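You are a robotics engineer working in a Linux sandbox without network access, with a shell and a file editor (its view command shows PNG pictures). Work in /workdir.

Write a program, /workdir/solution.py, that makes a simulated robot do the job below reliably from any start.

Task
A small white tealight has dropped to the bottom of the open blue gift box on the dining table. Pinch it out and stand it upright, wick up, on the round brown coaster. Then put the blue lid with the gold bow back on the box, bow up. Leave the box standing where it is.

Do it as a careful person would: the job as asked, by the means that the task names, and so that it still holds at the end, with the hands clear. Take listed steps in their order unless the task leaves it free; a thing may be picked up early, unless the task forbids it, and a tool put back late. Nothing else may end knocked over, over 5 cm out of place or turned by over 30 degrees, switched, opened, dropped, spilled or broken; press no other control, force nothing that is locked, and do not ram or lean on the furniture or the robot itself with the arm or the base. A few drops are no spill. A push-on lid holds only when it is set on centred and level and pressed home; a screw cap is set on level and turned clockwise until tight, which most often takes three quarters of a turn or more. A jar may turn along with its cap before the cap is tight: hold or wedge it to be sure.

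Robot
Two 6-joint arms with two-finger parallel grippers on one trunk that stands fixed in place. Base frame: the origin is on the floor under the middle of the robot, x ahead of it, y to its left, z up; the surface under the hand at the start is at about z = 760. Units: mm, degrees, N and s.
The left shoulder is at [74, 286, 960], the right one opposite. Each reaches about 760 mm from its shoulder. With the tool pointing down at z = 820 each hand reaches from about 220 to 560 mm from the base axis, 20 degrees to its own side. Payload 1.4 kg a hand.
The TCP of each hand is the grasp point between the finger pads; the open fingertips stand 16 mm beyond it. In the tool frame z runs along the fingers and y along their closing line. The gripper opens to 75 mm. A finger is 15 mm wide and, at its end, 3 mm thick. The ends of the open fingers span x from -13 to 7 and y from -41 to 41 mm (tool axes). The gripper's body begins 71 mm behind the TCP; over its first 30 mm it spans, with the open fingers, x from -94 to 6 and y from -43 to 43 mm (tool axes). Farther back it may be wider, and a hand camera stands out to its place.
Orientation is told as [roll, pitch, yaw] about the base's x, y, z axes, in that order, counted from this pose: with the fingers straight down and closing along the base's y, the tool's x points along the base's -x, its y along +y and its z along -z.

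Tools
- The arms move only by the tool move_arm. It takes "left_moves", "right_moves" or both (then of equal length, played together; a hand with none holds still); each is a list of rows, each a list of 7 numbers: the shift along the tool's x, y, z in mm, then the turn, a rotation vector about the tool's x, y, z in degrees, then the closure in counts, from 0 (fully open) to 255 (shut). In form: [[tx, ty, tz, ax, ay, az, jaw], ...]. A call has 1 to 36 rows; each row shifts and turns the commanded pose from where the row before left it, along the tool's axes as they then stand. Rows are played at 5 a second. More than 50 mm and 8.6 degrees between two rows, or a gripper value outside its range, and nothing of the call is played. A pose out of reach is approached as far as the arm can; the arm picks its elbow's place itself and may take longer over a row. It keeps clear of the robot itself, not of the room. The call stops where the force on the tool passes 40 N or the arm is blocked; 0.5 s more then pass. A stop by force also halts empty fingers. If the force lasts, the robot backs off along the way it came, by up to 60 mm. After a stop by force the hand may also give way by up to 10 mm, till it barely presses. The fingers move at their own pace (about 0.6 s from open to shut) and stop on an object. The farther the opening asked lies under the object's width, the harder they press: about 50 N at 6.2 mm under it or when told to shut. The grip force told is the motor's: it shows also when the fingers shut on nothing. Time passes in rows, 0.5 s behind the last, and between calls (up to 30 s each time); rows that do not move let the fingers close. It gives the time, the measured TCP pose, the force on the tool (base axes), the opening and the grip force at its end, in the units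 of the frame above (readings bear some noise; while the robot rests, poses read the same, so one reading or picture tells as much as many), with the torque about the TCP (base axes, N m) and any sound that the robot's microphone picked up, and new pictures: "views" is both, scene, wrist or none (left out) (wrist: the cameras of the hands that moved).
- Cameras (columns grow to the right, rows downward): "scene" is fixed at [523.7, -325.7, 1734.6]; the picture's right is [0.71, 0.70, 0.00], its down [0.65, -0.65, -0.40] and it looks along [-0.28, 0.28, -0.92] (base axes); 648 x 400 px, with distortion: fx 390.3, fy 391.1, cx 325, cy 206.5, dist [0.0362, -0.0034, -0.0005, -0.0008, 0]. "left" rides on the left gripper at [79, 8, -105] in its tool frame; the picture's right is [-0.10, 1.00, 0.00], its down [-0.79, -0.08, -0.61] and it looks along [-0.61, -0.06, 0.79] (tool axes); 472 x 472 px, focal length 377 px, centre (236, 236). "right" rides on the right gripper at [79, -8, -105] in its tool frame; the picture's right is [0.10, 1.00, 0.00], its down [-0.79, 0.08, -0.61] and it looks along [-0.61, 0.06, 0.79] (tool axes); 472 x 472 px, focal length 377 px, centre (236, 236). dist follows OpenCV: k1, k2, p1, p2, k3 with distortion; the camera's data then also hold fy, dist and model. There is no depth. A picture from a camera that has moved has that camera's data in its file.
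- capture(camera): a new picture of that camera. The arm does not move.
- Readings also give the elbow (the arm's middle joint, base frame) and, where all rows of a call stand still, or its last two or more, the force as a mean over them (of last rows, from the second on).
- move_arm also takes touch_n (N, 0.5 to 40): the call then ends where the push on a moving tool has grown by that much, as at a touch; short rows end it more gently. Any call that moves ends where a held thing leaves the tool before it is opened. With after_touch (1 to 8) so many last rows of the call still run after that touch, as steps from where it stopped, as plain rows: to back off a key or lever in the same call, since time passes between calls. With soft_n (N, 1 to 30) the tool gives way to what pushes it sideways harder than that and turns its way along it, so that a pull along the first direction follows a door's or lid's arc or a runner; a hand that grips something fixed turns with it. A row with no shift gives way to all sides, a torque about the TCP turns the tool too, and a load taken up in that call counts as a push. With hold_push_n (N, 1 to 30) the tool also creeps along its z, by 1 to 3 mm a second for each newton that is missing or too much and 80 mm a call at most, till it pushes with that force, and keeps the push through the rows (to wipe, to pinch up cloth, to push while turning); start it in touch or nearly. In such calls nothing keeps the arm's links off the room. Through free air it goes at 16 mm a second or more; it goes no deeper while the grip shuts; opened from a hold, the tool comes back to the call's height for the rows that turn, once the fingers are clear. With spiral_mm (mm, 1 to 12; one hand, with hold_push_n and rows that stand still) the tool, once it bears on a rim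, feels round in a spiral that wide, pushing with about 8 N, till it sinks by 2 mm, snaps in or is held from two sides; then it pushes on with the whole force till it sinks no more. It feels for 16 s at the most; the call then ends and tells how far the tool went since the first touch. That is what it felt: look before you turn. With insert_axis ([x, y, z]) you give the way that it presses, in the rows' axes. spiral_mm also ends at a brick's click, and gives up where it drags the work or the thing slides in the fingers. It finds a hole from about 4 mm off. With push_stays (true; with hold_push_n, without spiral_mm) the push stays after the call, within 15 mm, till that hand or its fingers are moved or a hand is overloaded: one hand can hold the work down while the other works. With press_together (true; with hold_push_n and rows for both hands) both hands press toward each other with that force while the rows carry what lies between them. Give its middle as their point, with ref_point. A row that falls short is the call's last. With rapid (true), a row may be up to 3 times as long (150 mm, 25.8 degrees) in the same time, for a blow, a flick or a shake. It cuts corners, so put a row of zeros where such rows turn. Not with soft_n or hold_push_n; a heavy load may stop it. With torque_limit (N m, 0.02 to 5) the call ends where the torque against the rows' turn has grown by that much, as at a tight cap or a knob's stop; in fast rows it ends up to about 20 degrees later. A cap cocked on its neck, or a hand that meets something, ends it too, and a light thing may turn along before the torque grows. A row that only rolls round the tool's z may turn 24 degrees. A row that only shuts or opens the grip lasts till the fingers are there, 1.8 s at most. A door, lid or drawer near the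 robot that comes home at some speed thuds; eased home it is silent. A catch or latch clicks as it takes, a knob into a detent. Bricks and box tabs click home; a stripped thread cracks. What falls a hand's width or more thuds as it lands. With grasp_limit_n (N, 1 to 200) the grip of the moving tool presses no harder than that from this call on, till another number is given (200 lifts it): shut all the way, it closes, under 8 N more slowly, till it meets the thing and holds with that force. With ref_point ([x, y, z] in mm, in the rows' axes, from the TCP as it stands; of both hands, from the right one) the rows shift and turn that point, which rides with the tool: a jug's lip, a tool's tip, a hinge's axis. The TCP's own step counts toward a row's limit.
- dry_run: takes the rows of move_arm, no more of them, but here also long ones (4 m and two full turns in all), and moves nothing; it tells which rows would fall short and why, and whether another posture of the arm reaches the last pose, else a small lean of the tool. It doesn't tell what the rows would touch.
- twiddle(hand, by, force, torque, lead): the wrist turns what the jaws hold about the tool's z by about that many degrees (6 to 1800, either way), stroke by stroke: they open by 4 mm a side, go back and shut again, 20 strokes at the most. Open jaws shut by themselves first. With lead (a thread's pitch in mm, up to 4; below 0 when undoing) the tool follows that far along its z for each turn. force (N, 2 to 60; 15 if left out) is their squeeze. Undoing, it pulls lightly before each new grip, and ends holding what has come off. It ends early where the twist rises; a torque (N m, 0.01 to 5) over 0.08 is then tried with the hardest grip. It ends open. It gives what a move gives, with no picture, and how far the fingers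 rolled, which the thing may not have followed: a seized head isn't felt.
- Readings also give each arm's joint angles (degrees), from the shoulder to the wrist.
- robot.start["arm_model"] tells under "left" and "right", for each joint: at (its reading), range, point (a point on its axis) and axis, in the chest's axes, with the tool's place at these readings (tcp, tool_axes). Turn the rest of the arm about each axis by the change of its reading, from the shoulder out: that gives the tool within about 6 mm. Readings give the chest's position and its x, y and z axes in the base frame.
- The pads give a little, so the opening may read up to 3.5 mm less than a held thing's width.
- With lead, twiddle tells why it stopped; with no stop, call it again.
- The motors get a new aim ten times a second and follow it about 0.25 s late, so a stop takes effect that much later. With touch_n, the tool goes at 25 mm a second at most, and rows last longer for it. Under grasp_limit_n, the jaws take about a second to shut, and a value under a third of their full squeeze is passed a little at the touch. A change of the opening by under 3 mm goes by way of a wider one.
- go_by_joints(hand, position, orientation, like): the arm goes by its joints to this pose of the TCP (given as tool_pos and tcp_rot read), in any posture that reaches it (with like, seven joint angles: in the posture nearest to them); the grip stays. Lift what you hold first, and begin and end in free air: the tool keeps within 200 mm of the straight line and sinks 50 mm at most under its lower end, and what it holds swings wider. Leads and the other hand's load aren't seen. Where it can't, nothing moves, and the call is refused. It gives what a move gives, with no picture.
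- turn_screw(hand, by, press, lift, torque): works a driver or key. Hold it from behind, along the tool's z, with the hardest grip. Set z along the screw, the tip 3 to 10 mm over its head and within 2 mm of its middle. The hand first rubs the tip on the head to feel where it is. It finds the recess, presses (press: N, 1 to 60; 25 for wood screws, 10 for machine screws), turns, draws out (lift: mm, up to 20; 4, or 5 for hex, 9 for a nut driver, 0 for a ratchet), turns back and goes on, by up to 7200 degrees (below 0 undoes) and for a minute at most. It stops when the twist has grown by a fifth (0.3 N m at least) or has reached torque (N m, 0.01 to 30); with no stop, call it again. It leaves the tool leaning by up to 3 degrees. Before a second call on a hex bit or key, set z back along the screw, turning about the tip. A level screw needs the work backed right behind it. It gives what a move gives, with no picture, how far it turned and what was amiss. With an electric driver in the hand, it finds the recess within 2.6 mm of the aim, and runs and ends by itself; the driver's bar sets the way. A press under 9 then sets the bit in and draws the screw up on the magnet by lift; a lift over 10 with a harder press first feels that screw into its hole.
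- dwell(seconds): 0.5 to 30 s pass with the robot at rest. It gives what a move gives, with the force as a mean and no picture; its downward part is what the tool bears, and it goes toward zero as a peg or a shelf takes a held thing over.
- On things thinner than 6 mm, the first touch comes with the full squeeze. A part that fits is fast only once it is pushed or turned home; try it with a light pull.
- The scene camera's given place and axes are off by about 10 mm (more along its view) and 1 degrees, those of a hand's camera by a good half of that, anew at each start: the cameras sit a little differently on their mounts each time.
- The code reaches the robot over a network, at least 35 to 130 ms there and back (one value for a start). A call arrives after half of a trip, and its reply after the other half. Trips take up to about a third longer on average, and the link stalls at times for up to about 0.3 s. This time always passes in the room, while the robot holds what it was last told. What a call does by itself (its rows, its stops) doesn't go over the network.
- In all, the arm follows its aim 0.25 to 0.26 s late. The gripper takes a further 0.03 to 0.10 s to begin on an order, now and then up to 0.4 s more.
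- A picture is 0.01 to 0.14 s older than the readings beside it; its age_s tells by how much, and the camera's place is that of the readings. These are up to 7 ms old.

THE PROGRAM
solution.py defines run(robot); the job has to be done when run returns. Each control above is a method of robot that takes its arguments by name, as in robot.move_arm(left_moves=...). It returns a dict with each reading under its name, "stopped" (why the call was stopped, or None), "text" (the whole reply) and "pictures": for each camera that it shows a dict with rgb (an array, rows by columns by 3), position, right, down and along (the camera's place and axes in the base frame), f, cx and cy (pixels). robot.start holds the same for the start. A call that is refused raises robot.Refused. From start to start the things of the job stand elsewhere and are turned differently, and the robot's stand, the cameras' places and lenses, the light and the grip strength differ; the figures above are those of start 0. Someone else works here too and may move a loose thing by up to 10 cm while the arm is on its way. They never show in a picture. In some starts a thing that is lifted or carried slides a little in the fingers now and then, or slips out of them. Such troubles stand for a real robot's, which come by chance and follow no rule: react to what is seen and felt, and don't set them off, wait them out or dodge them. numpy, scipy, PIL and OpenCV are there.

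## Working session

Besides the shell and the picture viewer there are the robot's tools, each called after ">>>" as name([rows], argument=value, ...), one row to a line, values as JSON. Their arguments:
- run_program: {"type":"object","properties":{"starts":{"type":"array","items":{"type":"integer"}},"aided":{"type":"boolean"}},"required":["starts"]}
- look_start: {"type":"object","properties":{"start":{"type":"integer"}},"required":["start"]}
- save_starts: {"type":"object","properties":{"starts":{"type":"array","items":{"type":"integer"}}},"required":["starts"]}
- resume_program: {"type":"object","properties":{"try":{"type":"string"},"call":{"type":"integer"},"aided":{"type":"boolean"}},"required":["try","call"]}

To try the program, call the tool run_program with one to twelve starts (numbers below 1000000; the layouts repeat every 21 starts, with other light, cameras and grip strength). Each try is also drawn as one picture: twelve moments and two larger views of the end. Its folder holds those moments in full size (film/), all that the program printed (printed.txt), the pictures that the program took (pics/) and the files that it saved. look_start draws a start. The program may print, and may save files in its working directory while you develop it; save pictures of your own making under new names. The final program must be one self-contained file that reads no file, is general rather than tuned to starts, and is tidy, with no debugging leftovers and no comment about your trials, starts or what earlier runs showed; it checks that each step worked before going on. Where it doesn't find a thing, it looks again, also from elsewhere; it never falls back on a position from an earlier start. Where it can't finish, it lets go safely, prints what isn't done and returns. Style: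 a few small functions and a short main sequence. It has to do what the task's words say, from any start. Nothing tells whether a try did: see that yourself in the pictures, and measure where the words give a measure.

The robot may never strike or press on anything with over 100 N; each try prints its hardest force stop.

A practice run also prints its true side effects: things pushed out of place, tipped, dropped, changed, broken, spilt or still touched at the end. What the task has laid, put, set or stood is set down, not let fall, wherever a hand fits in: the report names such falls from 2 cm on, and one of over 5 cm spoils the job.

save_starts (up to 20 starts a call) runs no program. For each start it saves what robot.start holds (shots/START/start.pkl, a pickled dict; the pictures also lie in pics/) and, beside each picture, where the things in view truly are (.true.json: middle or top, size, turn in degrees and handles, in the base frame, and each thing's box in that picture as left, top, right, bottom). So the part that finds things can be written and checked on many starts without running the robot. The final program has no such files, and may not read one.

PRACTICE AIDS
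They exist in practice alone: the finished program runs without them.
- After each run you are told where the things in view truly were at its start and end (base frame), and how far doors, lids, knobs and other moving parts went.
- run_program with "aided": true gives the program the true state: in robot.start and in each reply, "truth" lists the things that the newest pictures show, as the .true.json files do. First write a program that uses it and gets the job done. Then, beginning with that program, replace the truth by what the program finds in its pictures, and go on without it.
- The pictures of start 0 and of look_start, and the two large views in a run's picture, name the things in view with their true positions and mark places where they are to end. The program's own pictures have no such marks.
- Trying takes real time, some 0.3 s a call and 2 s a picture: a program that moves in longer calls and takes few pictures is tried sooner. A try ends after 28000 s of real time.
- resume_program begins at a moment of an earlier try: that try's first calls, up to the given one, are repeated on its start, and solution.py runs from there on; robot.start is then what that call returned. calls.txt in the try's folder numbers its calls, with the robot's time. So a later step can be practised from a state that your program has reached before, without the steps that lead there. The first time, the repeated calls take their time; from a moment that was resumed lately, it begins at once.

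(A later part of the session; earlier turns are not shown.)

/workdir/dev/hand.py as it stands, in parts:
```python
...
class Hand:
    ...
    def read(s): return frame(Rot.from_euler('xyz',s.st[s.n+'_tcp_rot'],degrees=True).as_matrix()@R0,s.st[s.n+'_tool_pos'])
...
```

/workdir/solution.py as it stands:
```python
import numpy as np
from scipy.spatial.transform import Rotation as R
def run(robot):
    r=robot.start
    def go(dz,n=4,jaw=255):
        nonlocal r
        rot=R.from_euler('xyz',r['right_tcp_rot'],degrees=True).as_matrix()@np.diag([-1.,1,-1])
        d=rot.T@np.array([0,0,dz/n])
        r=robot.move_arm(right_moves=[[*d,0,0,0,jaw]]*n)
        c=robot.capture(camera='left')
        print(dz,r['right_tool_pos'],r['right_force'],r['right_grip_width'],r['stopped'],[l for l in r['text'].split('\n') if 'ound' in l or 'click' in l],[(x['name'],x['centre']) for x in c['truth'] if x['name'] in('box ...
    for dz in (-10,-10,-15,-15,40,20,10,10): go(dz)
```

```bash
cd /workdir && cat src/d_arm.py src/e_job.py
```

```text
# ---------------------------------------------------------------- arms

class Setback(Exception):
    """A step did not work out."""


def need(value, trouble):
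    if value is None or np.ndim(value) == 0 and not value:
        raise Setback(trouble)
    return value


class Linkage:
    """One arm's kinematics: a turning base, three pitch joints, a wrist yaw and a roll."""

    def __init__(self, start, name):
        model, chest = start['arm_model'][name], np.array(start['chest position'])
        points, axes = np.array(model['point']) + chest, np.array(model['axis'])
        wrist = points[5] + axes[5] * ((points[6] - points[5]) @ axes[5])
        self.side, self.base = -axes[0, 2], np.r_[points[0, :2], points[1, 2]]
        links = np.diff([self.base, points[1], points[3], points[4], wrist], axis=0)
        self.lengths = norm(links, axis=1)
        self.wrist = np.array(model['tool_axes']) @ (wrist - model['tcp'] - chest)
        self.bend = model['at'][3] - np.degrees(np.arccos(links[1] @ links[2] / self.lengths[1:3].prod()))
        self.limits = np.delete(model['range'], 2, 0)

    def solve(self, poses):
        """Joint angles for the poses, and roughly how many mm they are from being out of reach."""
        offset, upper, fore, hand = self.lengths
        x, y, z = np.moveaxis(poses[..., :3, 3] + poses[..., :3, :3] @ self.wrist - self.base, -1, 0)
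        swing = np.arctan2(y, x)
        cos, sin = np.cos(swing)[..., None], np.sin(swing)[..., None]
        ahead = cos * poses[..., 0, :] + sin * poses[..., 1, :]
        across = cos * poses[..., 1, :] - sin * poses[..., 0, :]
        pitch = np.arctan2(ahead[..., 2], poses[..., 2, 2]) % (2 * np.pi)
        r, z = np.hypot(x, y) - offset - hand * np.sin(pitch), z - hand * np.cos(pitch)
        elbow = np.arccos(np.clip((r * r + z * z - upper ** 2 - fore ** 2) / (2 * upper * fore), -1, 1))
        shoulder = np.arctan2(r, z) - np.arctan2(fore * np.sin(elbow), upper + fore * np.cos(elbow))
        angles = np.degrees(np.stack([
            -self.side * swing, shoulder, elbow, pitch - shoulder - elbow, self.side * np.arcsin(across[..., 2]),
            -self.side * np.arctan2(across[..., 0], across[..., 1])], -1)) + [0, 0, self.bend, -self.bend, 90, 0]
        room = np.minimum(angles - self.limits[:, 0], self.limits[:, 1] - angles).min(-1)
        return angles, np.minimum(upper + fore - np.hypot(r, z), 2 * room)

    def within_reach(self, pose):
        """The pose, with the fingers tipped outward as far as it takes to reach it."""
        axis = np.cross(pose[:3, 3] - self.base, Z)
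        tips = Rotation.from_rotvec(np.outer(range(21), axis / norm(axis)), degrees=True).as_matrix()
        poses = frame(pose[:3, 3], tips @ pose[:3, :3])
        return poses[np.argmax(self.solve(poses)[1] > 5)]

    def forward(self, angles):
        swing, shoulder, elbow, pitch, yaw, roll = angles
        slopes = np.radians([90, shoulder, shoulder + elbow - self.bend, shoulder + elbow + pitch])
        wrist = self.lengths @ np.c_[np.sin(slopes), 0 * slopes, np.cos(slopes)]
        hand = Rotation.from_euler('YXZ', [shoulder + elbow + pitch, self.side * (90 - yaw), -self.side * roll], True)
        return frame(self.base) @ spin(-self.side * swing) @ frame(wrist, hand.as_matrix()) @ frame(-self.wrist)


FINGER_EDGES = np.vstack([
    edge(np.multiply(a, [1, side, 1]), np.multiply(b, [1, side, 1]), side * outward * Y, count=count, trim=0.15)
    for side in (1, -1) for a, b, outward, count in [
        ((5, 37.5, 16), (-6.2, 37.5, 16), -1, 4), ((-6.2, 37.5, 16), (-25.8, 37.95, -5.2), -1, 10),
        ((5, 40.4, 16.5), (4.9, 45.3, -10.35), 1, 10), ((4.9, 45.3, -10.35), (5, 51.7, -26), 1, 8)]])
CAMERA_ROD = np.vstack([line((-10, y, -121), (80, y, -121), (80, y, -104), count=16) for y in (-12, 12)])
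JOINT_PLAY = np.array([0.2, 0.48, 0.4, 0.32, 0.28, 0.22])
JOINT_SAG = np.array([0, -0.05, 0.25, -0.1, 0, 0])
OPEN, SAFE_HEIGHT = 75, TABLE + 150


def clearance(poses, opening, box):
    """How far the hand keeps from the box's walls in each pose, inside or beside it, and its camera from the table."""
    local, half = inv(box) @ poses, np.vstack(hand_outline(opening))
    hand, rod = apply(local, np.vstack([half, half * [1, -1, 1]])), apply(local, CAMERA_ROD)
    inside = np.sign(BOX_HALF - abs(local[:, :2, 3]).max(1, keepdims=True))
    hand_gap = np.maximum(inside * (BOX_HALF - abs(hand[..., :2]).max(2)) - 1.5, hand[..., 2] - BOX_HEIGHT)
    rod_gap = np.maximum(abs(BOX_HALF - abs(rod[..., :2]).max(2)) - 4, rod[..., 2] - BOX_HEIGHT)
    return np.min([hand_gap.min(1), rod_gap.min(1), rod[..., 2].min(1) - 20], 0)


class Arm:
    """An arm whose readings are corrected by what its camera sees."""

    def __init__(self, robot, name):
        self.robot, self.name, self.reply = robot, name, robot.start
        self.linkage = Linkage(robot.start, name)
        self.turn_error, self.shift_error = np.eye(3), np.zeros(3)
        self.command, self.opening, self.source = self.reading(), OPEN, None
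        view = View(robot.start['pictures'][name])
        self.mount = self.given_mount = inv(self.reading()) @ view.pose
        self.mount_share = 0
        self.calibrate(view)

    def reading(self):
        turn = Rotation.from_euler('xyz', self.reply[self.name + '_tcp_rot'], degrees=True)
        return frame(self.reply[self.name + '_tool_pos'], turn.as_matrix() @ DOWN)

    def width(self):
        return self.reply[self.name + '_grip_width']

    def corrected(self, poses, sign=1):
        """True poses for poses as read, or with sign -1 the other way round. The error pivots on the wrist."""
        result = np.array(poses)
        result[..., :3, :3] = (self.turn_error if sign > 0 else self.turn_error.T) @ poses[..., :3, :3]
        result[..., :3, 3] += sign * self.shift_error + (poses - result)[..., :3, :3] @ self.linkage.wrist
        return result

    def pose(self):
        return self.corrected(self.reading())

    def margin(self, poses):
        """Roughly how many mm the poses are from being out of reach, or from bringing the camera to the shoulder."""
        lens = (poses @ self.mount)[..., :2, 3] - self.linkage.base[:2]
        return np.minimum(self.linkage.solve(self.corrected(poses, -1))[1], norm(lens, axis=-1) - 85)

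    def correct(self, seen, true):
        """Correct the readings, given that a thing seen or held at `seen` really is at `true`."""
        real, read = true @ inv(seen) @ self.pose(), self.reading()
        self.turn_error = real[:3, :3] @ read[:3, :3].T
        self.shift_error = apply(real, self.linkage.wrist) - apply(read, self.linkage.wrist)
        return true

    def calibrate(self, view):
        """Find how the camera sits on the hand from the outline of the open fingers."""
        dark = view.rgb.min(2) - 2 * view.rgb.max(2)
        lens = self.given_mount[:3, 3]
        edges, view.pose = FINGER_EDGES - np.r_[lens, np.zeros(7)], self.given_mount
        for shift in (0 * Z, 7 * Z, -7 * Z, 14 * Z, -14 * Z, 5 * Y, -5 * Y, 5 * X, -5 * X):
            if self.mount_share < 0.95:
                share, pose = fit(view, frame(lens + shift), lambda eye: edges, dark, (8, 0.6))
                if share > self.mount_share:
                    self.mount_share, self.mount = share, frame(lens) @ inv(pose) @ self.given_mount

    def look(self):
        view = View(self.robot.capture(camera=self.name)['pictures'][self.name])
        hand = self.corrected(view.pose @ inv(self.given_mount))
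        if self.opening == OPEN:
            self.calibrate(view)
        view.pose = hand @ self.mount
        finger = hand_outline(self.width())[0]
        finger = np.vstack([finger, finger * [1, 0, 1] + self.width() / 2 * Y])
        for side in (1, -1):
            view.rgb[view.covered(apply(hand, finger * [1, side, 1]), 3)] = np.nan
        return view

    def play(self, steps):
        jaw = round(255 * (1 - self.opening / OPEN))
        self.reply = self.robot.move_arm(**{self.name + '_moves': [[*map(float, step), jaw] for step in steps]})
        if self.reply['stopped'] or 'out of reach' in self.reply['text']:
            self.command = self.reading()
        need(not self.reply['stopped'], f"the {self.name} arm stopped: {self.reply['stopped']}")

    def grip(self, opening):
        self.opening = opening
        self.play([np.zeros(6)])

    def send(self, command, pace):
        """Command a straight move in rows of at most `pace` mm."""
        shift, turn = np.split(untwist(inv(self.command) @ command), 2)
        count = int(np.clip(np.ceil(max(norm(shift) / pace, norm(turn) / min(8, pace / 3))), 1, 36))
        self.command = command
        self.play([np.r_[Rotation.from_rotvec(-turn * row / count, degrees=True).apply(shift), turn] / count
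                   for row in range(count)])

    def move(self, target, pace=35, settle=0):
        """Go straight to `target`, leading each joint by its friction. Gives how far off the hand ended."""
        goal, now = self.linkage.within_reach(self.corrected(target, -1)), self.reading()
        back = untwist(inv(goal) @ now)
        back *= 25 / max(25, norm(back[:3]), 3 * norm(back[3:]))
        (wanted, before, present, aimed), margins = self.linkage.solve(
            np.array([goal, goal @ twist(back), now, self.command]))
        need(margins[0] > -3, f'the {self.name} arm does not reach')
        lead, last = aimed - present, wanted - before
        lead += (np.sign(last) * JOINT_PLAY - JOINT_SAG - lead) * np.minimum(1, abs(last) / 0.4)
        self.send(self.linkage.forward(wanted + lead) if margins[0] > 5 else goal, pace)
        for _ in range(settle):
            miss = self.reading()[:3, 3] - goal[:3, 3]
            if 1.5 < norm(miss) < 8:
                self.send(frame(-miss) @ self.command, pace)
        return self.reading()[:3, 3] - goal[:3, 3]

    def rise(self, height=SAFE_HEIGHT):
        lack = height - self.pose()[2, 3]
        if lack > 15:
            self.send(self.linkage.within_reach(up(lack) @ self.command), 25)

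    def travel(self, target):
        """Go to a pose low over the table by way of a safe height."""
        self.rise()
        self.move(up(max(SAFE_HEIGHT - target[2, 3], 0)) @ target)
        if target[2, 3] < SAFE_HEIGHT:
            self.move(target, 25)

    def take(self, narrowest, widest):
        """Shut the fingers, and open them again unless they meet a thing of such a width."""
        self.source = self.pose(), self.opening
        self.grip(0)
        if not narrowest < self.width() < widest:
            self.release()

    def holds(self):
        return self.opening == 0 and self.width() > 5

    def release(self):
        self.grip(self.source[1])

    def retreat(self):
        """Put back whatever the hand holds, and get clear."""
        if self.holds():
            self.grip(0)
        if self.holds():
            if norm(self.pose()[:2, 3] - self.source[0][:2, 3]) > 25:
                self.rise(SAFE_HEIGHT + 40)
                self.move(up(140) @ self.source[0], 20)
            self.move(self.source[0], 12)
            self.release()
        self.park()

    def park(self):
        rest = aim([300, 330 * self.linkage.side, TABLE + 200], 0, 15)
        if norm(self.reading()[:3, 3] - rest[:3, 3]) > 20:
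            self.rise(SAFE_HEIGHT + 20)
            self.opening = OPEN
            self.move(self.corrected(rest))

    def bearing(self, point):
        x, y = point[:2] - self.linkage.base[:2]
        return np.degrees(np.arctan2(y, x))

    def watch(self, point, yaw=None, tilt=12, distance=290):
        """Take a picture of `point` from as near that yaw and tilt as the arm reaches."""
        yaw, off_axis = self.bearing(point) if yaw is None else yaw, np.radians(20)
        sight = self.given_mount[:3, 3] * [1, 0, 1] + distance * (np.cos(off_axis) * Z - np.sin(off_axis) * X)
        changes = np.array(list(product(range(-90, 91, 15), range(-20, 36, 4), range(-20, 21, 5))))
        poses = aim(point, *(changes + [yaw, tilt, 0]).T) @ frame(-sight)
        poses[:, 2, 3] = np.maximum(poses[:, 2, 3], SAFE_HEIGHT - 10)
        costs = norm(changes * [0.5, 1, 1], axis=1) + 1000 * (self.margin(poses) < 10)
        self.rise()
        self.opening = 0 if self.holds() else OPEN
        self.move(poses[costs.argmin()])
        return self.look()

    def choose(self, poses, costs, box, opening, room, shift=0 * Z):
        """The best score and pose of those that are in reach and `room` clear of the box, also when shifted."""
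        shifted = frame(shift) @ poses
        gaps = np.minimum(clearance(poses, opening, box), clearance(shifted, opening, box))
        margins = np.min([self.margin(each) for each in (poses, shifted, up(45) @ poses)], 0)
        scores = np.minimum(gaps, 11) + np.minimum(margins, 40) / 8 - costs
        scores[(gaps < room) | (margins < 6)] = -np.inf
        return scores.max(), poses[scores.argmax()] if np.isfinite(scores.max()) else None

# ---------------------------------------------------------------- the table

class Table:
    """What is known of the table, in a frame that both arms share by looking at the box."""

    def __init__(self, robot):
        self.robot, self.arms = robot, (Arm(robot, 'left'), Arm(robot, 'right'))
        self.box, self.scene_error = None, np.eye(4)

    def other(self, arm):
        return self.arms[arm is self.arms[0]]

    def clear(self):
        for arm in self.arms:
            arm.retreat()

    def overview(self):
        self.clear()
        view = View(self.robot.capture(camera='scene')['pictures']['scene'])
        view.pose = self.scene_error @ view.pose
        return view

    def search(self, finder, name):
        """Find a thing anywhere on the table: from above, else with each hand's camera."""
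        found = finder(self.overview(), np.array([480, 0, TABLE]), (260, 600))
        for across, arm in product((250, 50, 450), self.arms):
            if found is None:
                spot = np.array([470, across * arm.linkage.side, TABLE])
                found = finder(arm.watch(spot, tilt=20, distance=380), spot, 220)
                arm.park()
        return need(found, f'the {name} is not in sight')

    def survey(self):
        """Find the box, and set both arms' readings and the scene camera right by it."""
        rough = standing(self.search(find_box, 'box'))
        self.box, middle = None, rough[:3, 3]
        for arm in sorted(self.arms, key=lambda arm: norm(arm.linkage.base - middle)):
            seen = need(find_box(arm.watch(middle + 50 * Z), middle, 150), 'the box is not where it was')
            if self.box is None:
                self.box, middle = standing(seen), standing(seen)[:3, 3]
            arm.correct(seen @ spin(90 * round((heading(self.box) - heading(seen)) / 90)), self.box)
            arm.park()
        self.scene_error = frame(middle - rough[:3, 3]) @ self.scene_error

    def look_into_box(self, arm, yaw):
        """Renew the box's pose; give the tealight's pose in the box's frame, or None."""
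        view = arm.watch(apply(self.box, 50 * Z), yaw, 10, 230)
        seen = need(track(view, [self.box], box_edges), 'the box is not where it was')
        self.box = arm.correct(seen, standing(seen))
        view.pose = inv(seen) @ view.pose
        return find_light_in(view, np.eye(4))


# ---------------------------------------------------------------- the tealight

BOX_OPENING, TABLE_OPENING, DRAG_OPENING = 48, 64, 8
PINCH_YAWS = np.arange(-135, 136, 15)


def in_box(light, box):
    return abs(apply(inv(box), light[:3, 3])[:2]).max() < BOX_HALF


def opening_for(light, box):
    return BOX_OPENING if in_box(light, box) else TABLE_OPENING


def pinches(light, yaws, tilts, leans=(0,)):
    """Hand poses with the fingers on either side of the tealight, and their yaws, tilts and leans."""
    yaw, tilt, lean = np.array(list(product(yaws, tilts, leans))).T
    return aim(apply(light, 10 * Z), yaw, tilt, lean) @ frame((2, 0, -12)), yaw, tilt, lean


def plan_placing(arm, coaster, box, held_tilt):
    poses, yaw, tilt, _ = pinches(coaster @ up(COASTER_HEIGHT + 1), range(-120, 121, 10), held_tilt + np.arange(0, 31, 3))
    poses[:, 2, 3] += LIGHT_RADIUS * np.sin(np.radians(tilt - held_tilt))
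    costs = (tilt - held_tilt) / 2 + abs(yaw - arm.bearing(coaster[:3, 3])) / 100
    return arm.choose(poses, costs, box, BOX_OPENING + 6, 12)


def plan_pinch(arm, light, box, yaws):
    """Near the box's middle, where dragging would gain nothing, the hand makes do with less room."""
    poses, yaw, tilt, lean = pinches(light, yaws, np.arange(10, 46, 2.5), (-8, 0, 8))
    room = 3 + min(norm((light - box)[:2, 3]), 14) / 4
    return arm.choose(poses, abs(tilt - 25) / 10 + abs(lean) / 4 + abs(yaw) / 200, box, opening_for(light, box), room)


def plan_drag(arm, light, box, yaws):
    """A pose with the fingertips on the tealight's top, and the shift that draws it to the box's middle."""
    pull = (box - light)[:3, 3] * [0.85, 0.85, 0]
    need(in_box(light, box) and norm(pull) > 2, 'the tealight is out of reach')
    yaw, tilt, lean = np.array(list(product(yaws, range(-10, 46, 5), range(-20, 21, 5)))).T
    top = apply(light, LIGHT_HEIGHT * Z) + 4 * pull / norm(pull)
    poses = aim(top, yaw, tilt, lean) @ frame((-3, 0, -16))
    return arm.choose(poses, (abs(tilt - 15) + abs(lean)) / 10, box, DRAG_OPENING, 4, 0.7 * pull)[1], pull


def arm_for(table, light, coaster):
    """The arm that best reaches both the tealight and the coaster."""
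    light = table.box @ up(BOX_FLOOR) if in_box(light, table.box) else light
    arm = max(table.arms, key=lambda arm: max(plan_placing(arm, coaster, table.box, 25)[0], -50) + max(
        plan_pinch(arm, light, table.box, heading(table.box) + PINCH_YAWS)[0], -100))
    table.other(arm).park()
    return arm


def locate_light(table, coaster):
    """The tealight's pose: in the box, seen from several sides if need be, or else on the table or the coaster."""
    arm = arm_for(table, table.box, coaster)
    for yaw in (0, 55, -55):
        light = table.look_into_box(arm, heading(table.box) + yaw)
        if light is not None:
            return table.box @ light
    view = table.overview()
    seen = track(view, [table.box], box_edges)
    light = None if seen is None else find_light_in(view, seen)
    if light is not None:
        return table.box @ inv(seen) @ light
    light = table.search(find_light, 'tealight')
    return up(COASTER_HEIGHT) @ light if norm((light - coaster)[:2, 3]) < COASTER_RADIUS else light


def look_at_light(table, arm, light, yaw):
    """The tealight's pose, seen with the hand turned as it will be for the work."""
    if not in_box(light, table.box):
        return need(find_light(arm.watch(light[:3, 3], yaw, 10, 230), light[:3, 3], 60), 'the tealight has gone')
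    light, closer = inv(table.box) @ light, table.look_into_box(arm, yaw)
    return table.box @ (light if closer is None else closer)


def drag_light(arm, pose, pull):
    """Draw the tealight out of a corner with the fingertips on its top."""
    arm.opening = DRAG_OPENING
    arm.travel(up(25) @ need(pose, 'the tealight is out of reach'))
    arm.move(up(4) @ pose, 8)
    arm.send(frame(4 * pull / norm(pull) - 10 * Z) @ arm.command, 5)
    arm.send(frame(pull) @ arm.command, 5)
    arm.rise()


def pinch_light(arm, pose, opening):
    """Whether the tealight was where it had been seen and is now lifted."""
    arm.opening = opening
    arm.travel(up(95) @ pose)
    arm.move(up(22) @ pose, 20, settle=2)
    landed_on_it = arm.move(pose, 8)[2] > 8 and opening == BOX_OPENING
    if not landed_on_it:
        arm.take(33, 41)
    arm.rise()
    return arm.holds()


def fetch_light(table, coaster):
    """Gives the arm that has lifted the tealight."""
    for _ in range(6):
        light, yaws = locate_light(table, coaster), heading(table.box) + PINCH_YAWS
        arm = arm_for(table, light, coaster)
        pose = plan_pinch(arm, light, table.box, yaws)[1]
        pose = plan_drag(arm, light, table.box, yaws)[0] if pose is None else pose
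        yaws = [heading(need(pose, 'the tealight is out of reach'))]
        light = look_at_light(table, arm, light, yaws[0])
        pose = plan_pinch(arm, light, table.box, yaws)[1]
        if pose is None:
            drag_light(arm, *plan_drag(arm, light, table.box, yaws))
        elif pinch_light(arm, pose, opening_for(light, table.box)):
            return arm
    raise Setback('the tealight was not caught')


def place_light(arm, coaster, box):
    def plan():
        return need(plan_placing(arm, coaster, box, tilt_of(arm.source[0]))[1], 'the coaster is out of reach')

    view = arm.watch(coaster[:3, 3], heading(plan()), tilt_of(plan()))
    coaster = need(find_coaster(view, coaster[:3, 3], 150), 'the coaster is not where it was')
    for _ in range(3):
        arm.travel(up(50) @ plan())
        view = arm.look()
        before, coaster = coaster, need(find_coaster(view, coaster[:3, 3], 130), 'the coaster has gone')
        if norm(coaster - before) < 25:
            break
    coaster = measure_coaster(view, coaster)
    arm.move(up(15) @ plan(), 15, settle=1)
    need(arm.holds(), 'the tealight slipped out')
    arm.move(plan(), 6)
    arm.grip(BOX_OPENING + 6)
    arm.rise()
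    return standing(coaster)


def light_stands(arm, coaster, yaw):
    view = arm.watch(coaster[:3, 3], arm.bearing(coaster[:3, 3]) + yaw, distance=230)
    coaster = find_coaster(view, coaster[:3, 3], 65)
    light = None if coaster is None else find_light(view, apply(coaster, COASTER_HEIGHT * Z), 30)
    return light is not None and norm((light - coaster)[:2, 3]) < 20 and shows_wick(view, light)


def stand_light(table):
    table.survey()
    coaster = table.search(find_coaster, 'coaster')
    arm = fetch_light(table, coaster)
    coaster = place_light(arm, coaster, table.box)
    need(any(light_stands(arm, coaster, yaw) for yaw in (0, 45, -45)), 'the tealight does not stand on the coaster')


# ---------------------------------------------------------------- the lid

KNOT, KNOT_OPENING, LID_CORNER = (LID_SKIRT + 12) * Z, 45, 66
KNOT_TILTS = np.tile(np.arange(20, 46, 5), 2)
KNOT_GRIPS = aim(KNOT, np.repeat([0, 180], 6), KNOT_TILTS) @ frame((3, 0, -9))


def grip_margins(arm, lid, box):
    """For each grip on the bow's knot, how well the arm reaches the lid there and a little above."""
    poses = lid @ KNOT_GRIPS
    margins = np.minimum(arm.margin(poses), arm.margin(up(60) @ poses))
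    return np.where(clearance(poses, KNOT_OPENING, box) > 10, np.minimum(margins, 40), -100)


def plan_seating(table, lid):
    """The best (margin, arm, grip, lid's goal) for taking the lid straight onto the box."""
    plans = []
    for arm, quarter in product(table.arms, (0, 90, 180, 270)):
        goal = table.box @ up(LID_SEAT) @ spin(quarter)
        margins = np.minimum(grip_margins(arm, lid, table.box), grip_margins(arm, goal, table.box))
        plans += [(margin - abs(tilt - 25) / 4, arm, grip, goal)
                  for margin, tilt, grip in zip(margins, KNOT_TILTS, KNOT_GRIPS)
                  if heading(goal @ grip) * arm.linkage.side < 25]
    return max(plans, key=lambda plan: plan[0])


def plan_lid(table, lid):
    """Straight onto the box if an arm can do that, or else first turned on the table so that one can."""
    plans = [plan_seating(table, lid)]
    if plans[0][0] < 5:
        away = (lid - table.box)[:3, 3] * [1, 1, 0]
        place = table.box[:3, 3] + away * max(1, 200 / norm(away))
        for arm, yaw in product(table.arms, range(0, 360, 15)):
            goal = frame(place) @ spin(yaw)
            margins = np.minimum(grip_margins(arm, lid, table.box), grip_margins(arm, goal, table.box))
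            margins = margins - abs(KNOT_TILTS - 25) / 4 - abs((yaw - heading(lid) + 180) % 360 - 180) / 30
            score = min(margins.max(), plan_seating(table, goal)[0]) - 5
            plans.append((score, arm, KNOT_GRIPS[margins.argmax()], goal))
    score, *plan = max(plans, key=lambda plan: plan[0])
    need(score > -20, 'the lid is out of reach')
    return plan


def level_on_lid(arm, seen):
    """The lid's pose; where it lies flat on the table, the arm's readings are set right by it."""
    need(seen, 'the lid is not where it was')
    return arm.correct(seen, standing(seen)) if slope_of(seen) < 5 and seen[2, 3] < TABLE + 15 else seen


def lid_in_hand(arm, held):
    """The lid's pose in the tool frame, which is about `held` unless it has slid."""
    need(arm.holds(), 'the lid slipped out')
    guesses = [arm.pose() @ held @ frame(KNOT) @ twist([0, 0, 0, 0, swing, 0]) @ frame(-KNOT) for swing in (0, -12, 12)]
    now = inv(arm.pose()) @ need(track(arm.look(), guesses, lid_edges, 6), 'the lid hangs askew')
    need(norm(apply(now, KNOT) - apply(held, KNOT)) < 18, 'the lid hangs askew')
    return now


def take_lid(arm, lid, grip):
    view = arm.watch(apply(lid, LID_SKIRT * Z), heading(lid @ grip), 20, 240)
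    lid = level_on_lid(arm, track(view, [lid], lid_edges, 15))
    arm.travel(up(35) @ lid @ grip)
    lid = level_on_lid(arm, track(arm.look(), [lid], lid_edges))
    arm.opening = KNOT_OPENING
    arm.move(lid @ grip, 12, settle=2)
    lid = need(track(arm.look(), [lid], lid_edges), 'the lid is not where it was')
    if norm((lid @ grip - arm.pose())[:3, 3]) > 3:
        arm.move(lid @ grip, 6, settle=2)
    arm.take(10, 21)
    need(arm.holds(), 'the fingers missed the bow')
    arm.send(up(30) @ arm.command, 10)
    arm.rise(SAFE_HEIGHT + 30)
    return lid_in_hand(arm, inv(grip))


def lay_lid(arm, held, goal):
    arm.move(up(130) @ goal @ inv(held), 20)
    arm.move(up(20) @ goal @ inv(lid_in_hand(arm, held)), 20)
    arm.move(up(-2) @ goal @ inv(lid_in_hand(arm, held)), 8)
    arm.release()
    arm.rise()


def lid_on_box(observer, box, guesses):
    """The lid's pose in the box's frame, as the other hand's camera sees both."""
    view = observer.look()
    seen = need(track(view, [box], covered_box_edges), 'the box is not where it was')
    observer.correct(seen, box)
    view.pose = inv(seen) @ view.pose
    return need(track(view, guesses, lid_edges, least=0.35), 'the lid is not in sight')


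def hook_lid(arm, observer, held, box, goal):
    """Hook one corner of the tilted lid over the box's corner, draw it tight and level it. Whether it went on."""
    corner = np.sign(apply(inv(box), arm.linkage.base)) * [1, 1, 0]
    quarter = spin(heading(inv(box) @ goal))

    def hand(slope, outward, depth):
        hinge = corner * (LID_CORNER + outward) + (BOX_HEIGHT - depth) * Z
        lid = twist(np.r_[hinge, slope * np.cross(Z, corner) / norm(corner)]) @ frame(-LID_CORNER * corner)
        return box @ lid @ quarter @ inv(held)

    def measure():
        lid = lid_on_box(observer, box, [inv(box) @ arm.pose() @ held])
        arm.correct(arm.pose() @ held, box @ lid)
        hinge = apply(lid @ inv(quarter), LID_CORNER * corner)
        return (hinge * corner - LID_CORNER) * abs(corner), BOX_HEIGHT - hinge[2], BOX_HEIGHT - lid[2, 3]

    measure()
    arm.move(hand(9, 6, -12), 15)
    measure()
    arm.move(hand(9, 6, 9), 8, settle=1)
    if measure()[1] < 4:
        return False
    for _ in range(3):
        arm.move(hand(9, -3, 10), 5)
        if measure()[0].max() < 0.5:
            break
    arm.move(hand(0, -4, 14), 5)
    return measure()[2] > 6


def seat_lid(arm, observer, held, box, goal):
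    hover = up(60) @ goal
    arm.move(hover @ inv(held), 20)
    side = observer.linkage.side
    observer.watch(apply(box, 36 * Z), side * min(-55, side * heading(goal @ inv(held)) - 55), 43, 370)
    for _ in range(4):
        held = lid_in_hand(arm, held)
        if hook_lid(arm, observer, held, box, goal):
            break
        arm.move(hover @ inv(held), 10)
    else:
        raise Setback('the lid does not go on')
    arm.move(up(-4) @ goal @ inv(held), 5, settle=1)
    arm.release()
    arm.rise(SAFE_HEIGHT + 50)
    lid = lid_on_box(observer, box, [inv(box) @ up(height) @ goal for height in (0, 13, 26)])
    need(lid[2, 3] < LID_SEAT + 4 and slope_of(lid) < 3, 'the lid sits askew')


def shut_box(table):
    for _ in range(3):
        table.survey()
        lid = standing(table.search(find_lid, 'lid'))
        arm = plan_lid(table, lid)[0]
        lid = level_on_lid(arm, find_lid(arm.watch(apply(lid, LID_SKIRT * Z)), lid[:3, 3], 150))
        arm, grip, goal = plan_lid(table, lid)
        table.other(arm).park()
        held = take_lid(arm, lid, grip)
        if goal[2, 3] > TABLE + LID_SEAT / 2:
            return seat_lid(arm, table.other(arm), held, table.box, goal)
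        lay_lid(arm, held, goal)
    raise Setback('the lid is out of reach')


# ---------------------------------------------------------------- the job

def attempt(table, step):
    """Try a step till it has worked; after each setback, put back what is held and look afresh."""
    for _ in range(6):
        try:
            table.clear()
            step(table)
            return True
        except (Setback, table.robot.Refused) as trouble:
            print('Setback:', trouble)
    return False


def run(robot):
    table = Table(robot)
    if not attempt(table, stand_light):
        print('Not done: the tealight is not on the coaster, and the lid is not on the box.')
    elif not attempt(table, shut_box):
        print('Not done: the lid is not on the box.')
    attempt(table, Table.clear)
```

```bash
cd /workdir && cat src/a_geo.py src/b_vis.py src/c_disc.py
```

```text
"""Lift the tealight out of the gift box, stand it on the coaster and put the lid on the box.

Poses are 4x4 matrices in the base frame; lengths are in mm and angles in degrees.
"""
from itertools import product

import cv2
import numpy as np
from numpy.lib.stride_tricks import sliding_window_view
from numpy.linalg import inv, norm
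from scipy.ndimage import map_coordinates
from scipy.spatial.transform import Rotation

TABLE = 760.0
BOX_HALF, BOX_HEIGHT, BOX_FLOOR = 64.5, 97.0, 4.0
LID_HALF, LID_SKIRT, LID_SEAT, RIBBON_HALF = 69.2, 29.7, 70.5, 9.2
LIGHT_RADIUS, LIGHT_HEIGHT, WAX_HEIGHT = 19.0, 17.0, 14.5
COASTER_RADIUS, COASTER_HEIGHT = 50.0, 6.0
X, Y, Z = np.eye(3)
DOWN = np.diag([-1.0, 1.0, -1.0])


# ---------------------------------------------------------------- geometry

def frame(position=(0, 0, 0), rotation=np.eye(3)):
    pose = np.tile(np.eye(4), (*rotation.shape[:-2], 1, 1))
    pose[..., :3, :3], pose[..., :3, 3] = rotation, position
    return pose


def twist(vector):
    """The pose for a shift (three numbers) and a rotation vector (three more)."""
    return frame(vector[:3], Rotation.from_rotvec(np.array(vector[3:], float), degrees=True).as_matrix())


def untwist(pose):
    return np.r_[pose[:3, 3], Rotation.from_matrix(pose[:3, :3]).as_rotvec(degrees=True)]


def up(height):
    return frame(height * Z)


def spin(angle):
    return twist([0, 0, 0, 0, 0, angle])


def apply(pose, points):
    return np.asarray(points, float) @ pose[..., :3, :3].swapaxes(-1, -2) + (
        pose[:3, 3] if pose.ndim == 2 else pose[:, None, :3, 3])


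def heading(pose):
    return np.degrees(np.arctan2(-pose[0, 1], pose[1, 1]))


def standing(pose):
    """The nearest pose that stands level on the table."""
    return frame([*pose[:2, 3], TABLE]) @ spin(heading(pose))


def aim(position, yaw, tilt, lean=0):
    """Hand poses: fingers down, tilted forward by `tilt` and sideways by `lean`, heading `yaw`."""
    angles = np.stack(np.broadcast_arrays(yaw, lean, -tilt), -1)
    return frame(position, Rotation.from_euler('ZXY', angles, degrees=True).as_matrix() @ DOWN)


def tilt_of(hand):
    return np.degrees(np.arctan2(-hand[2, 0], -hand[2, 2]))


def slope_of(thing):
    return np.degrees(np.arccos(min(thing[2, 2], 1)))


def line(*corners, count=8):
    return np.vstack([np.linspace(a, b, count) for a, b in zip(corners, corners[1:])])


def hand_outline(opening):
    """Points on the outer edges of the +y half of the hand, in the tool frame: finger, then body."""
    h = opening / 2
    finger = np.vstack([
        line((6, h + 3, 16), (6, h + 8, -10), (6, h + 14, -26), (6, h + 26, -52), (6, h + 26, -68)),
        line((-7, h + 3, 16), (-26, h + 7, -5), (-60, h + 18, -42), (-94, h + 26, -54), (-94, h + 26, -68)),
        line((6, h + 26, -52), (-94, h + 26, -54), count=14)])
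    body = line((-94, 43, -101), (-94, 43, -71), (6, 43, -71), (6, 43, -85), (-20, 25, -90), (-20, 25, -150))
    return finger, body


# ---------------------------------------------------------------- pictures

class View:
    """A picture with its camera's pose. Pixels that show the camera's own hand are NaN."""

    def __init__(self, picture):
        axes = np.array([picture[key] for key in ('right', 'down', 'along')]).T
        self.pose = frame(picture['position'], Rotation.from_matrix(axes).as_matrix())
        self.focal = np.array([picture['f'], picture.get('fy', picture['f'])])
        self.centre = np.array([picture['cx'], picture['cy']]) - 0.5
        self.distortion = picture.get('dist', np.zeros(5))
        self.rgb = picture['rgb'].astype(np.float32)

    def pixels(self, points):
        local = apply(inv(self.pose), points)
        x, y = np.moveaxis(local[..., :2] / np.maximum(local[..., 2:], 1), -1, 0)
        k1, k2, p1, p2, k3 = self.distortion
        r = np.minimum(x * x + y * y, 3)
        gain = 1 + r * (k1 + r * (k2 + r * k3))
        return self.centre + self.focal * np.stack([x * gain + 2 * p1 * x * y + p2 * (r + 2 * x * x),
                                                    y * gain + 2 * p2 * x * y + p1 * (r + 2 * y * y)], -1)

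    def covered(self, points, border=0):
        """The pixels covered by the convex body with these corners."""
        hull = cv2.convexHull(self.pixels(points).round().astype(np.int32))
        mask = cv2.fillConvexPoly(np.zeros(self.rgb.shape[:2], np.uint8), hull, 1)
        return cv2.dilate(mask, np.ones((2 * border + 1,) * 2)) > 0

    def blueness(self):
        return self.rgb[..., 2] - self.rgb[..., 0]

    def brightness(self, channel):
        return np.log(self.rgb[..., channel] + 8)

    def hue(self):
        """0 for wood, gold and cork, about 0.45 for white and 1.2 for blue, whatever the colour cast."""
        hue = cv2.blur(self.brightness(2) - self.brightness(0), (3, 3))
        return hue - np.nanpercentile(hue, 20)


def sample(image, pixels):
    return map_coordinates(image, [pixels[..., 1], pixels[..., 0]], order=1, cval=np.nan)


def scan(view, image, middle, span, step, pattern):
    """Slide a level pattern of points over a grid round `middle`; give the grid and what each point sees."""
    shifts = np.round(pattern[..., :2] / step).astype(int)
    pad = abs(shifts).max()
    nx, ny = (np.ones(2) * span / step).astype(int) + pad
    grid = middle + step * np.moveaxis(np.mgrid[-nx:nx + 1, -ny:ny + 1, :1][..., 0], 0, -1)
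    inner = grid[pad:-pad, pad:-pad]
    windows = sliding_window_view(sample(image, view.pixels(grid)), inner.shape[:2])
    return inner.reshape(-1, 3), windows[shifts[..., 0] + pad, shifts[..., 1] + pad].reshape(*shifts.shape[:-1], -1)


# ---------------------------------------------------------------- box and lid

def edge(start, end, outward, radius=0, count=14, trim=0.04):
    """Rows of point, direction, side of less contrast and rounding along a straight edge."""
    run = np.subtract(end, start)
    points = start + np.linspace(trim, 1 - trim, count)[:, None] * run
    return np.c_[points, np.tile(np.r_[run / norm(run), outward, radius], (count, 1))]


SIDES = [(X, Y), (Y, -X), (-X, -Y), (-Y, X)]


def box_edges(eye):
    """The box's edges that show from `eye`, in its own frame."""
    w, top, edges = BOX_HALF, BOX_HEIGHT * Z, []
    for out, along in SIDES:
        if eye @ out > w:
            edges.append(edge(w * (out - along), w * (out + along), -Z))
            edges.append(edge((w - 0.5) * (out - along) + top, (w - 0.5) * (out + along) + top, Z - out))
        else:
            edges.append(edge(w * (out - along) + top, w * (out + along) + top, out + Z * (eye @ out < w - 150)))
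        if (eye @ out > w) != (eye @ along > w):
            edges.append(edge(w * (out + along), w * (out + along) + top, out + along, count=10))
    return np.vstack(edges)


def covered_box_edges(eye):
    edges = box_edges(eye)
    return edges[edges[:, 2] < LID_SEAT]


def lid_edges(eye):
    """The lid's edges that show from `eye`. Its ribbon runs along its y, the bow's loops along its x."""
    w, top, rounding, corner, edges = LID_HALF, LID_SKIRT * Z, 2.5, 5.9, []
    for out, along in SIDES:
        near, ribbon = eye @ out > w, out[1] != 0
        for way in (along, -along):
            a, b = way * (w - 6), way * (RIBBON_HALF + 3) * ribbon
            rim = w * out if near else (w - rounding) * out + top - rounding * Z
            edges.append(edge(rim + a, rim + b, out - Z if near else out + Z, rounding * (not near), count=7))
            hem = RIBBON_HALF * way
            if ribbon:
                edges.append(edge(hem + (w - 3) * out + top + Z / 2, hem + 25 * out + top + Z / 2, -way, count=5))
            if ribbon and near:
                foot = hem + (w + 0.5) * out
                edges.append(edge(foot, foot + top - 3 * Z, -way, count=3, trim=0.15))
        if near != (eye @ along > w):
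            foot = (w - corner) * (out + along)
            edges.append(edge(foot, foot + top - 3 * Z, out + along, corner, count=4, trim=0.15))
    return np.vstack(edges)


def edge_offsets(image, pixels, normals, reach):
    """How far along each normal the image falls off most steeply; NaN where it does not; what is in sight."""
    steps = np.arange(-reach - 1.5, reach + 1.6, 0.5)
    across = np.arange(-2, 3)[:, None] * (normals[:, ::-1] * [1, -1])[:, None, None]
    profile = sample(image, pixels[:, None, None] + steps[:, None, None] * normals[:, None, None] + across).mean(2)
    fall = (profile[:, :-4] + profile[:, 1:-3] - profile[:, 3:-1] - profile[:, 4:]) / 3
    before, here, after, steps = fall[:, :-2], fall[:, 1:-1], fall[:, 2:], steps[3:-3]
    peaks = np.where((here >= before) & (here > after) & (here > 10), here * np.exp(-0.5 * (steps / reach) ** 2), 0)
    best = np.arange(len(pixels)), peaks.argmax(1)
    offsets = steps[best[1]] + 0.25 * ((before - after) / np.minimum(before - 2 * here + after, -1e-6))[best]
    return np.where(peaks[best] > 0, offsets, np.nan), np.isfinite(here[:, len(steps) // 2])


def fit(view, pose, model, image=None, spread=(30, 5), reaches=(20, 14, 8, 5, 3, 2, 2)):
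    """Move `pose` till the model's edges lie on the picture's. Gives the share of edges met, and the pose."""
    image = view.blueness() if image is None else image
    first, prior = pose, np.repeat(spread, 3) ** -2.0
    for reach in reaches:
        eye = (inv(pose) @ view.pose)[:3, 3]
        points, along, outward, radius = np.split(model(eye), [3, 6, 9], 1)
        aside = np.cross(along, points - eye)
        aside *= np.sign((aside * outward).sum(1, keepdims=True)) / norm(aside, axis=1, keepdims=True)
        points = points + radius * aside
        pixels, ahead, beside = view.pixels(apply(pose, [points, points + along, points + aside]))
        normals = (ahead - pixels)[:, ::-1] * [1, -1]
        normals *= np.sign((normals * (beside - pixels)).sum(1, keepdims=True))
        normals /= norm(normals, axis=1, keepdims=True) + 1e-9
        offsets, in_sight = edge_offsets(image, pixels, normals, reach)

        def shifts(candidate):
            return ((view.pixels(apply(candidate, points)) - pixels) * normals).sum(1)

        slopes = np.stack([shifts(pose @ twist(0.01 * unit)) / 0.01 for unit in np.eye(6)], 1)
        scale = max(reach / 4, 0.4)
        for _ in range(4):
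            misses = np.nan_to_num(shifts(pose) - offsets, nan=1e3)
            weighted = slopes.T / (scale + misses ** 2 / scale) ** 2
            pull = weighted @ misses + prior * untwist(inv(first) @ pose)
            pose = pose @ twist(-np.linalg.solve(weighted @ slopes + np.diag(prior), pull))
    return np.sum(abs(misses) < 1) / max(in_sight.sum(), 0.7 * len(misses)), pose


def track(view, guesses, model, slack=10, least=0.5):
    """The pose of a model that is within about `slack` of one of the guesses, or None."""
    share, pose = max((fit(view, frame(slack * way) @ guess, model)
                       for guess in guesses for way in (0 * X, X, -X, Y, -Y)), key=lambda result: result[0])
    return pose if share > least else None


def find_square(view, colour, middle, span, half, height):
    """The pose of the foot of a thing whose top shows as a square of `colour`, or None."""
    inside = np.array([[x, y, 0] for x, y in product([-0.82, -0.55, -0.3, 0.3, 0.55, 0.82], repeat=2)])
    outside = np.array([1.18 * out + t * along for out, along in SIDES for t in np.linspace(-1, 1, 9)])
    peaks = []
    for yaw in range(-45, 45, 9):
        spots, seen = scan(view, colour, middle + height * Z, span, 5, apply(spin(yaw), [inside, outside]) * half)
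        scores = np.subtract(*np.nan_to_num(seen, nan=0.3).mean(1))
        peaks.append((scores.max(), yaw, *spots[scores.argmax()]))
    score, yaw, *top = max(peaks)
    return frame(top - height * Z) @ spin(yaw) if score > 0.4 else None


def find_box(view, middle, span):
    pale = np.clip(2 - abs(view.hue() - 0.52) / 0.17, 0, 1)
    guess = find_square(view, pale, middle, span, BOX_HALF, BOX_HEIGHT)
    return None if guess is None else track(view, [guess], box_edges, 7)


def find_lid(view, middle, span):
    blue = np.clip((view.hue() - 0.7) / 0.25, 0, 1)
    guess = find_square(view, blue, middle, span, LID_HALF, LID_SKIRT)
    return None if guess is None else track(view, [guess, guess @ spin(90)], lid_edges, 7)


# ---------------------------------------------------------------- coaster and tealight

def circle(radius, count=32):
    angles = np.linspace(0, 2 * np.pi, count, endpoint=False)
    return radius * np.c_[np.cos(angles), np.sin(angles), 0 * angles]


def find_disc(view, image, middle, span, height, radii, contrast):
    """The pose of the foot of a thing whose top is evenly bright at two radii and darker at the third, or None."""
    step = 1 if np.max(span) < 70 else 2.5
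    pattern = np.array([circle(radius) for radius in radii])
    spots, (core, rim, beyond) = scan(view, image, middle + height * Z, span, step, pattern)
    falls = np.clip((rim - beyond - abs(core - rim)) / contrast, -1, 1)
    scores = np.nansum(falls, 0) / np.maximum(np.isfinite(falls).sum(0), 0.7 * len(falls))
    peak = (scores >= scores.max() - 0.05) & (norm(spots - spots[scores.argmax()], axis=1) < 4 * step)
    return frame(spots[peak].mean(0) - height * Z) if scores.max() > 0.67 else None


def cork(view, middle, blur):
    """An image in which cork is bright, with its grain blurred by `blur` mm at `middle`."""
    sigma = blur * view.focal[0] / norm(view.pose[:3, 3] - middle)
    image = cv2.GaussianBlur(view.brightness(0) + view.brightness(1), (0, 0), sigma)
    return np.where(view.hue() > 0.3, np.nan, image)


def find_coaster(view, middle, span):
    return find_disc(view, cork(view, middle, 2), middle, span, COASTER_HEIGHT, (36, 44, 56), 0.2)


def measure_coaster(view, coaster):
    """The coaster's pose, with its height taken from how large it looks."""
    out = circle(1, 48)
    rim = np.c_[COASTER_RADIUS * out + COASTER_HEIGHT * Z, np.cross(Z, out), out, np.zeros(len(out))]
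    pose = fit(view, coaster, lambda eye: rim, 120 * cork(view, coaster[:3, 3], 1.3), (10, 1), (10, 6, 4, 3))[1]
    return frame(pose[:3, 3]) if norm((pose - coaster)[:3, 3]) < 25 else coaster


def find_light(view, middle, span):
    wax = cv2.GaussianBlur(view.brightness(2), (0, 0), 0.7)
    return find_disc(view, wax, middle, span, WAX_HEIGHT, (9, 15, 20.5), 0.12)


def find_light_in(view, box):
    rim = [(BOX_HALF - 2) * (out + along) + BOX_HEIGHT * Z for out, along in SIDES]
    view.rgb[~view.covered(apply(box, rim))] = np.nan
    return find_light(view, apply(box, BOX_FLOOR * Z), 60)


def shows_wick(view, light):
    wax = [sample(view.brightness(1), view.pixels(apply(light, circle(radius) + WAX_HEIGHT * Z)))
           for radius in (1, 2, 3, 4, 5, 6, 13)]
    return np.min(wax[:-1]) < np.median(wax[-1]) - 0.35
```

```bash
cd /workdir && cat dev/debug.py | head -70; cat build.sh; ls runs | tail -30; sed -n 70,90p runs/012_start27/calls.txt | cut -c1-200
```

```text
# ================= development wrapper
import pickle, sys, time, traceback
np.set_printoptions(precision=1, suppress=True, linewidth=220)
LOG=[]; _T0=time.time(); _out=[]; _print=print; _short=[]
def print(*a,**k):
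    t=' '.join(str(x) for x in a); _out.append(t)
    if any(w in t for w in ('Setback','Not done','!!','False','drag_light None','Traceback')): _short.append(t.strip()[:110])
def _who(n=2):
    f=sys._getframe(n); out=[]
    while f and len(out)<3:
        if f.f_code.co_name not in ('wrapped','<genexpr>','<lambda>'): out.append(f.f_code.co_name)
        f=f.f_back
    return '<'.join(out)
def _p(T): return None if T is None else '%s y%.1f s%.1f'%(T[:3,3],heading(T),slope_of(T))
def _truth(rep,names=('tealight','box lid','gift box','coaster')):
    return ' | '.join('%s %s y%s t%s'%(x['name'][-5:],x['centre'],x['yaw'],x['tilt']) for x in rep.get('truth') or [] if x['name'] in names and 'centre' in x)
_move=Arm.move
def _m(self,target,*a,**k):
    who=_who()
    try: return _move(self,target,*a,**k)
    finally: print('  move',self.name[0],who,'t=%.0f'%self.reply['clock'],target[:3,3],'y%.0f t%.0f'%(heading(target),tilt_of(target)),'m%.0f'%self.margin(target),'miss',(self.pose()-target)[:3,3],'w',self.width())
Arm.move=_m
_play=Arm.play
def _pl(self,steps):
    try: _play(self,steps)
    finally:
        r=self.reply
        if r['stopped'] or 'out of reach' in r['text']: print('  !!',self.name,r['stopped'],[l for l in r['text'].split('\n') if 'reach' in l or 'clear' in l])
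Arm.play=_pl
_grip=Arm.grip
def _g(self,o): _grip(self,o); print('  grip',self.name[0],o,'->',self.width())
Arm.grip=_g
_look=Arm.look
def _l(self):
    v=_look(self); v.n=len(LOG); LOG.append(dict(hand=self.name,who=_who(),pose=v.pose.copy(),rgb=np.nan_to_num(v.rgb).astype(np.uint8),mask=np.isnan(v.rgb[...,0]),focal=v.focal,centre=v.centre,tool=self.pose(),width=self.width()))
    print('  look',v.n,self.name[0],_who(),'mount %.2f'%self.mount_share,_truth(self.robot.last)); return v
Arm.look=_l
_correct=Arm.correct
def _c(self,seen,true):
    r=_correct(self,seen,true); print('    correct',self.name[0],untwist(inv(true)@seen),'=>',self.shift_error,Rotation.from_matrix(self.turn_error).as_rotvec(degrees=True)); return r
Arm.correct=_c
_track=track
def track(view,guesses,model,slack=10,least=0.5):
    global fit
    f0=fit; sh=[]
    def f(*a,**k): r=f0(*a,**k); sh.append(r[0]); return r
    fit=f
    try: r=_track(view,guesses,model,slack,least)
    finally: fit=f0
    print('    track',model.__name__,'%.2f'%max(sh),_p(r)); return r
def _wrap(name,fmt):
    f=globals()[name]
    def wrapped(*a,**k):
        r=f(*a,**k); print('   ',name,fmt(r)); return r
    globals()[name]=wrapped
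_wrap('find_coaster',_p); _wrap('measure_coaster',_p); _wrap('find_light',_p); _wrap('shows_wick',str); _wrap('lid_in_hand',lambda r:(r[:3,3],Rotation.from_matrix(r[:3,:3]).as_euler('xyz',degrees=True))); _wrap('hook_lid',str); _wrap('pinch_light',str); _wrap('drag_light',str)
_wrap('plan_lid',lambda r:(r[0].name,round(tilt_of(r[1])),_p(r[2])))
class _Spy:
    def __init__(s,r): s.r=r; s.start=r.start; s.Refused=r.Refused; s.last={}
    def __getattr__(s,n):
        def f(**k): s.last=getattr(s.r,n)(**k); return s.last
        return f
_run=run
def run(robot):
    try: _run(_Spy(robot))
    except Exception: print(traceback.format_exc()); raise
    finally: pickle.dump(LOG,open('log.pkl','wb')); open('dbg.txt','w').write('\n'.join(_out)+'\n'); _print('; '.join(_short)[:900])
TRACE=('seat_lid',)
#!/bin/sh
cd /workdir
if [ "$1" = final ]; then cat src/*.py > solution.py; else cat src/*.py dev/debug.py > solution.py; fi
python -c "import solution" && wc -l solution.py
007_start4
008_start5
009_start0
009_start2
010_start1
010_start10
010_start11
010_start12
010_start13
010_start14
010_start15
010_start16
010_start3
010_start6
010_start8
010_start9
011_start12
011_start17
011_start18
011_start19
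011_start20
011_start21
011_start22
011_start23
011_start24
011_start25
011_start26
011_start27
012_start20
012_start27
70 79.7 s move_arm
71 79.7 s capture
72 81.7 s move_arm
73 81.8 s capture
74 83.6 s move_arm
75 83.7 s capture
76 84.5 s move_arm
77 84.6 s capture
78 85.5 s move_arm
79 85.6 s capture
80 87.0 s move_arm
81 87.1 s capture
82 87.2 s capture
83 90.2 s move_arm
84 92.5 s move_arm
```

>>> resume_program(try="012_start27", call=76, aided=true)

```text
start 27: the program ran to its end; ended at 96 s after 16 calls; force stops 0; side effects: gift box lid is still touched; picture: runs/013_start27/film.png
truly, at the start (base frame, mm): tealight middle [520.0, -143.0, 772.0], turned -90.0 degrees; coaster top [561.0, -358.0, 766.0], turned 25.0 degrees; box lid middle [404.0, 117.0, 786.0], turned 60.0 degrees; gift box middle [520.0, -143.0, 808.0], turned -90.0 degrees; napkin ring middle [370.0, -263.0, 774.0], turned -90.0 degrees; coaster middle [561.0, -358.0, 763.0], turned 25.0 degrees
truly, at the end (base frame, mm): tealight middle [562.0, -355.0, 774.0], turned -101.0 degrees; coaster top [561.0, -358.0, 766.0], turned 25.0 degrees; box lid middle [522.0, -140.0, 870.0], turned 0.0 degrees; gift box middle [520.0, -141.0, 808.0], turned -90.0 degrees; napkin ring middle [370.0, -263.0, 774.0], turned -90.0 degrees; coaster middle [561.0, -358.0, 763.0], turned 25.0 degrees; deer figurine middle [765.0, 226.0, 845.0], turned 118.0 degrees
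-10 [517.6, -144.6, 868.8] [3.1, 2.5, 10.4] 16.3 None [] [('box lid', [522.0, -139.0, 855.0]), ('gift box', [522.0, -140.0, 808.0])]
-10 [517.5, -143.7, 868.0] [1.7, 0.4, 13.2] 16.3 None [] [('box lid', [522.0, -139.0, 855.0]), ('gift box', [522.0, -140.0, 807.0])]
-15 [519.4, -143.3, 867.1] [-2.1, -0.3, 17.0] 16.3 None [] [('box lid', [523.0, -139.0, 854.0]), ('gift box', [523.0, -140.0, 807.0])]
-15 [531.8, -140.5, 865.6] [-7.8, -2.1, 19.7] 16.3 None [] [('box lid', [536.0, -135.0, 854.0]), ('gift box', [535.0, -136.0, 807.0])]
40 [532.0, -140.4, 870.7] [-4.5, -1.4, 2.0] 16.3 None [] [('box lid', [536.0, -135.0, 858.0]), ('gift box', [536.0, -136.0, 808.0])]
20 [524.3, -142.8, 877.0] [-6.6, -2.2, -1.0] 16.3 None [] [('box lid', [527.0, -138.0, 863.0]), ('gift box', [526.0, -139.0, 808.0])]
10 [520.9, -143.4, 879.7] [-5.2, -2.6, -1.2] 16.3 None [] [('box lid', [523.0, -139.0, 865.0]), ('gift box', [522.0, -140.0, 808.0])]
10 [519.9, -144.0, 885.3] [-2.9, -1.9, -1.4] 16.3 None [] [('box lid', [522.0, -140.0, 870.0]), ('gift box', [520.0, -141.0, 808.0])]
```

```bash
cd /workdir && python - <<'E'
import re
s=open('dev/debug.py').read()
i=s.index("TRACE=('seat_lid',)")
open('dev/trace_block.txt','w').write(s[i:])
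open('dev/debug.py','w').write(s[:i])
E
./build.sh; grep -n "place_light" runs/011_start19/dbg.txt | cut -c1-220; grep -c . runs/011_start19/calls.txt; ls runs/011_start19
```

```text
1027 solution.py
31:  move r watch<place_light<stand_light t=28 [ 558.8 -327.5  902.6] y-0 t25 m89 miss [-2.1 -1.3  0.5] w 36.8
32:  look 4 r watch<place_light<stand_light mount 1.00 light [545.0, -327.0, 888.0] y-89.0 t1 | x lid [430.0, 125.0, 786.0] y68.0 t0 | t box [520.0, -183.0, 808.0] y-90.0 t0 | aster [635.0, -336.0, 763.0] y-95.0 t0
34:  move r travel<place_light<stand_light t=30 [ 645.2 -343.3  910. ] y-0 t25 m6 miss [ 1.3 -1.   5.5] w 36.8
35:  move r travel<place_light<stand_light t=31 [ 645.2 -343.3  837. ] y-0 t25 m28 miss [ -8.6   1.5 -23.2] w 36.8
36:  look 5 r place_light<stand_light<attempt mount 1.00 light [623.0, -341.0, 797.0] y-88.0 t3 | x lid [430.0, 125.0, 786.0] y68.0 t0 | t box [520.0, -183.0, 808.0] y-90.0 t0 | aster [635.0, -336.0, 763.0] y-95.0 t0
39:  move r place_light<stand_light<attempt t=33 [ 646.8 -337.8  802.9] y-0 t28 m47 miss [-0.   0.9  1.6] w 36.8
40:  move r place_light<stand_light<attempt t=35 [ 646.8 -337.8  787.9] y-0 t28 m49 miss [-0.   1.1  1.5] w 36.8
80
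calls.txt
dbg.txt
film
film.png
log.pkl
pics
printed.txt
solution.py
```

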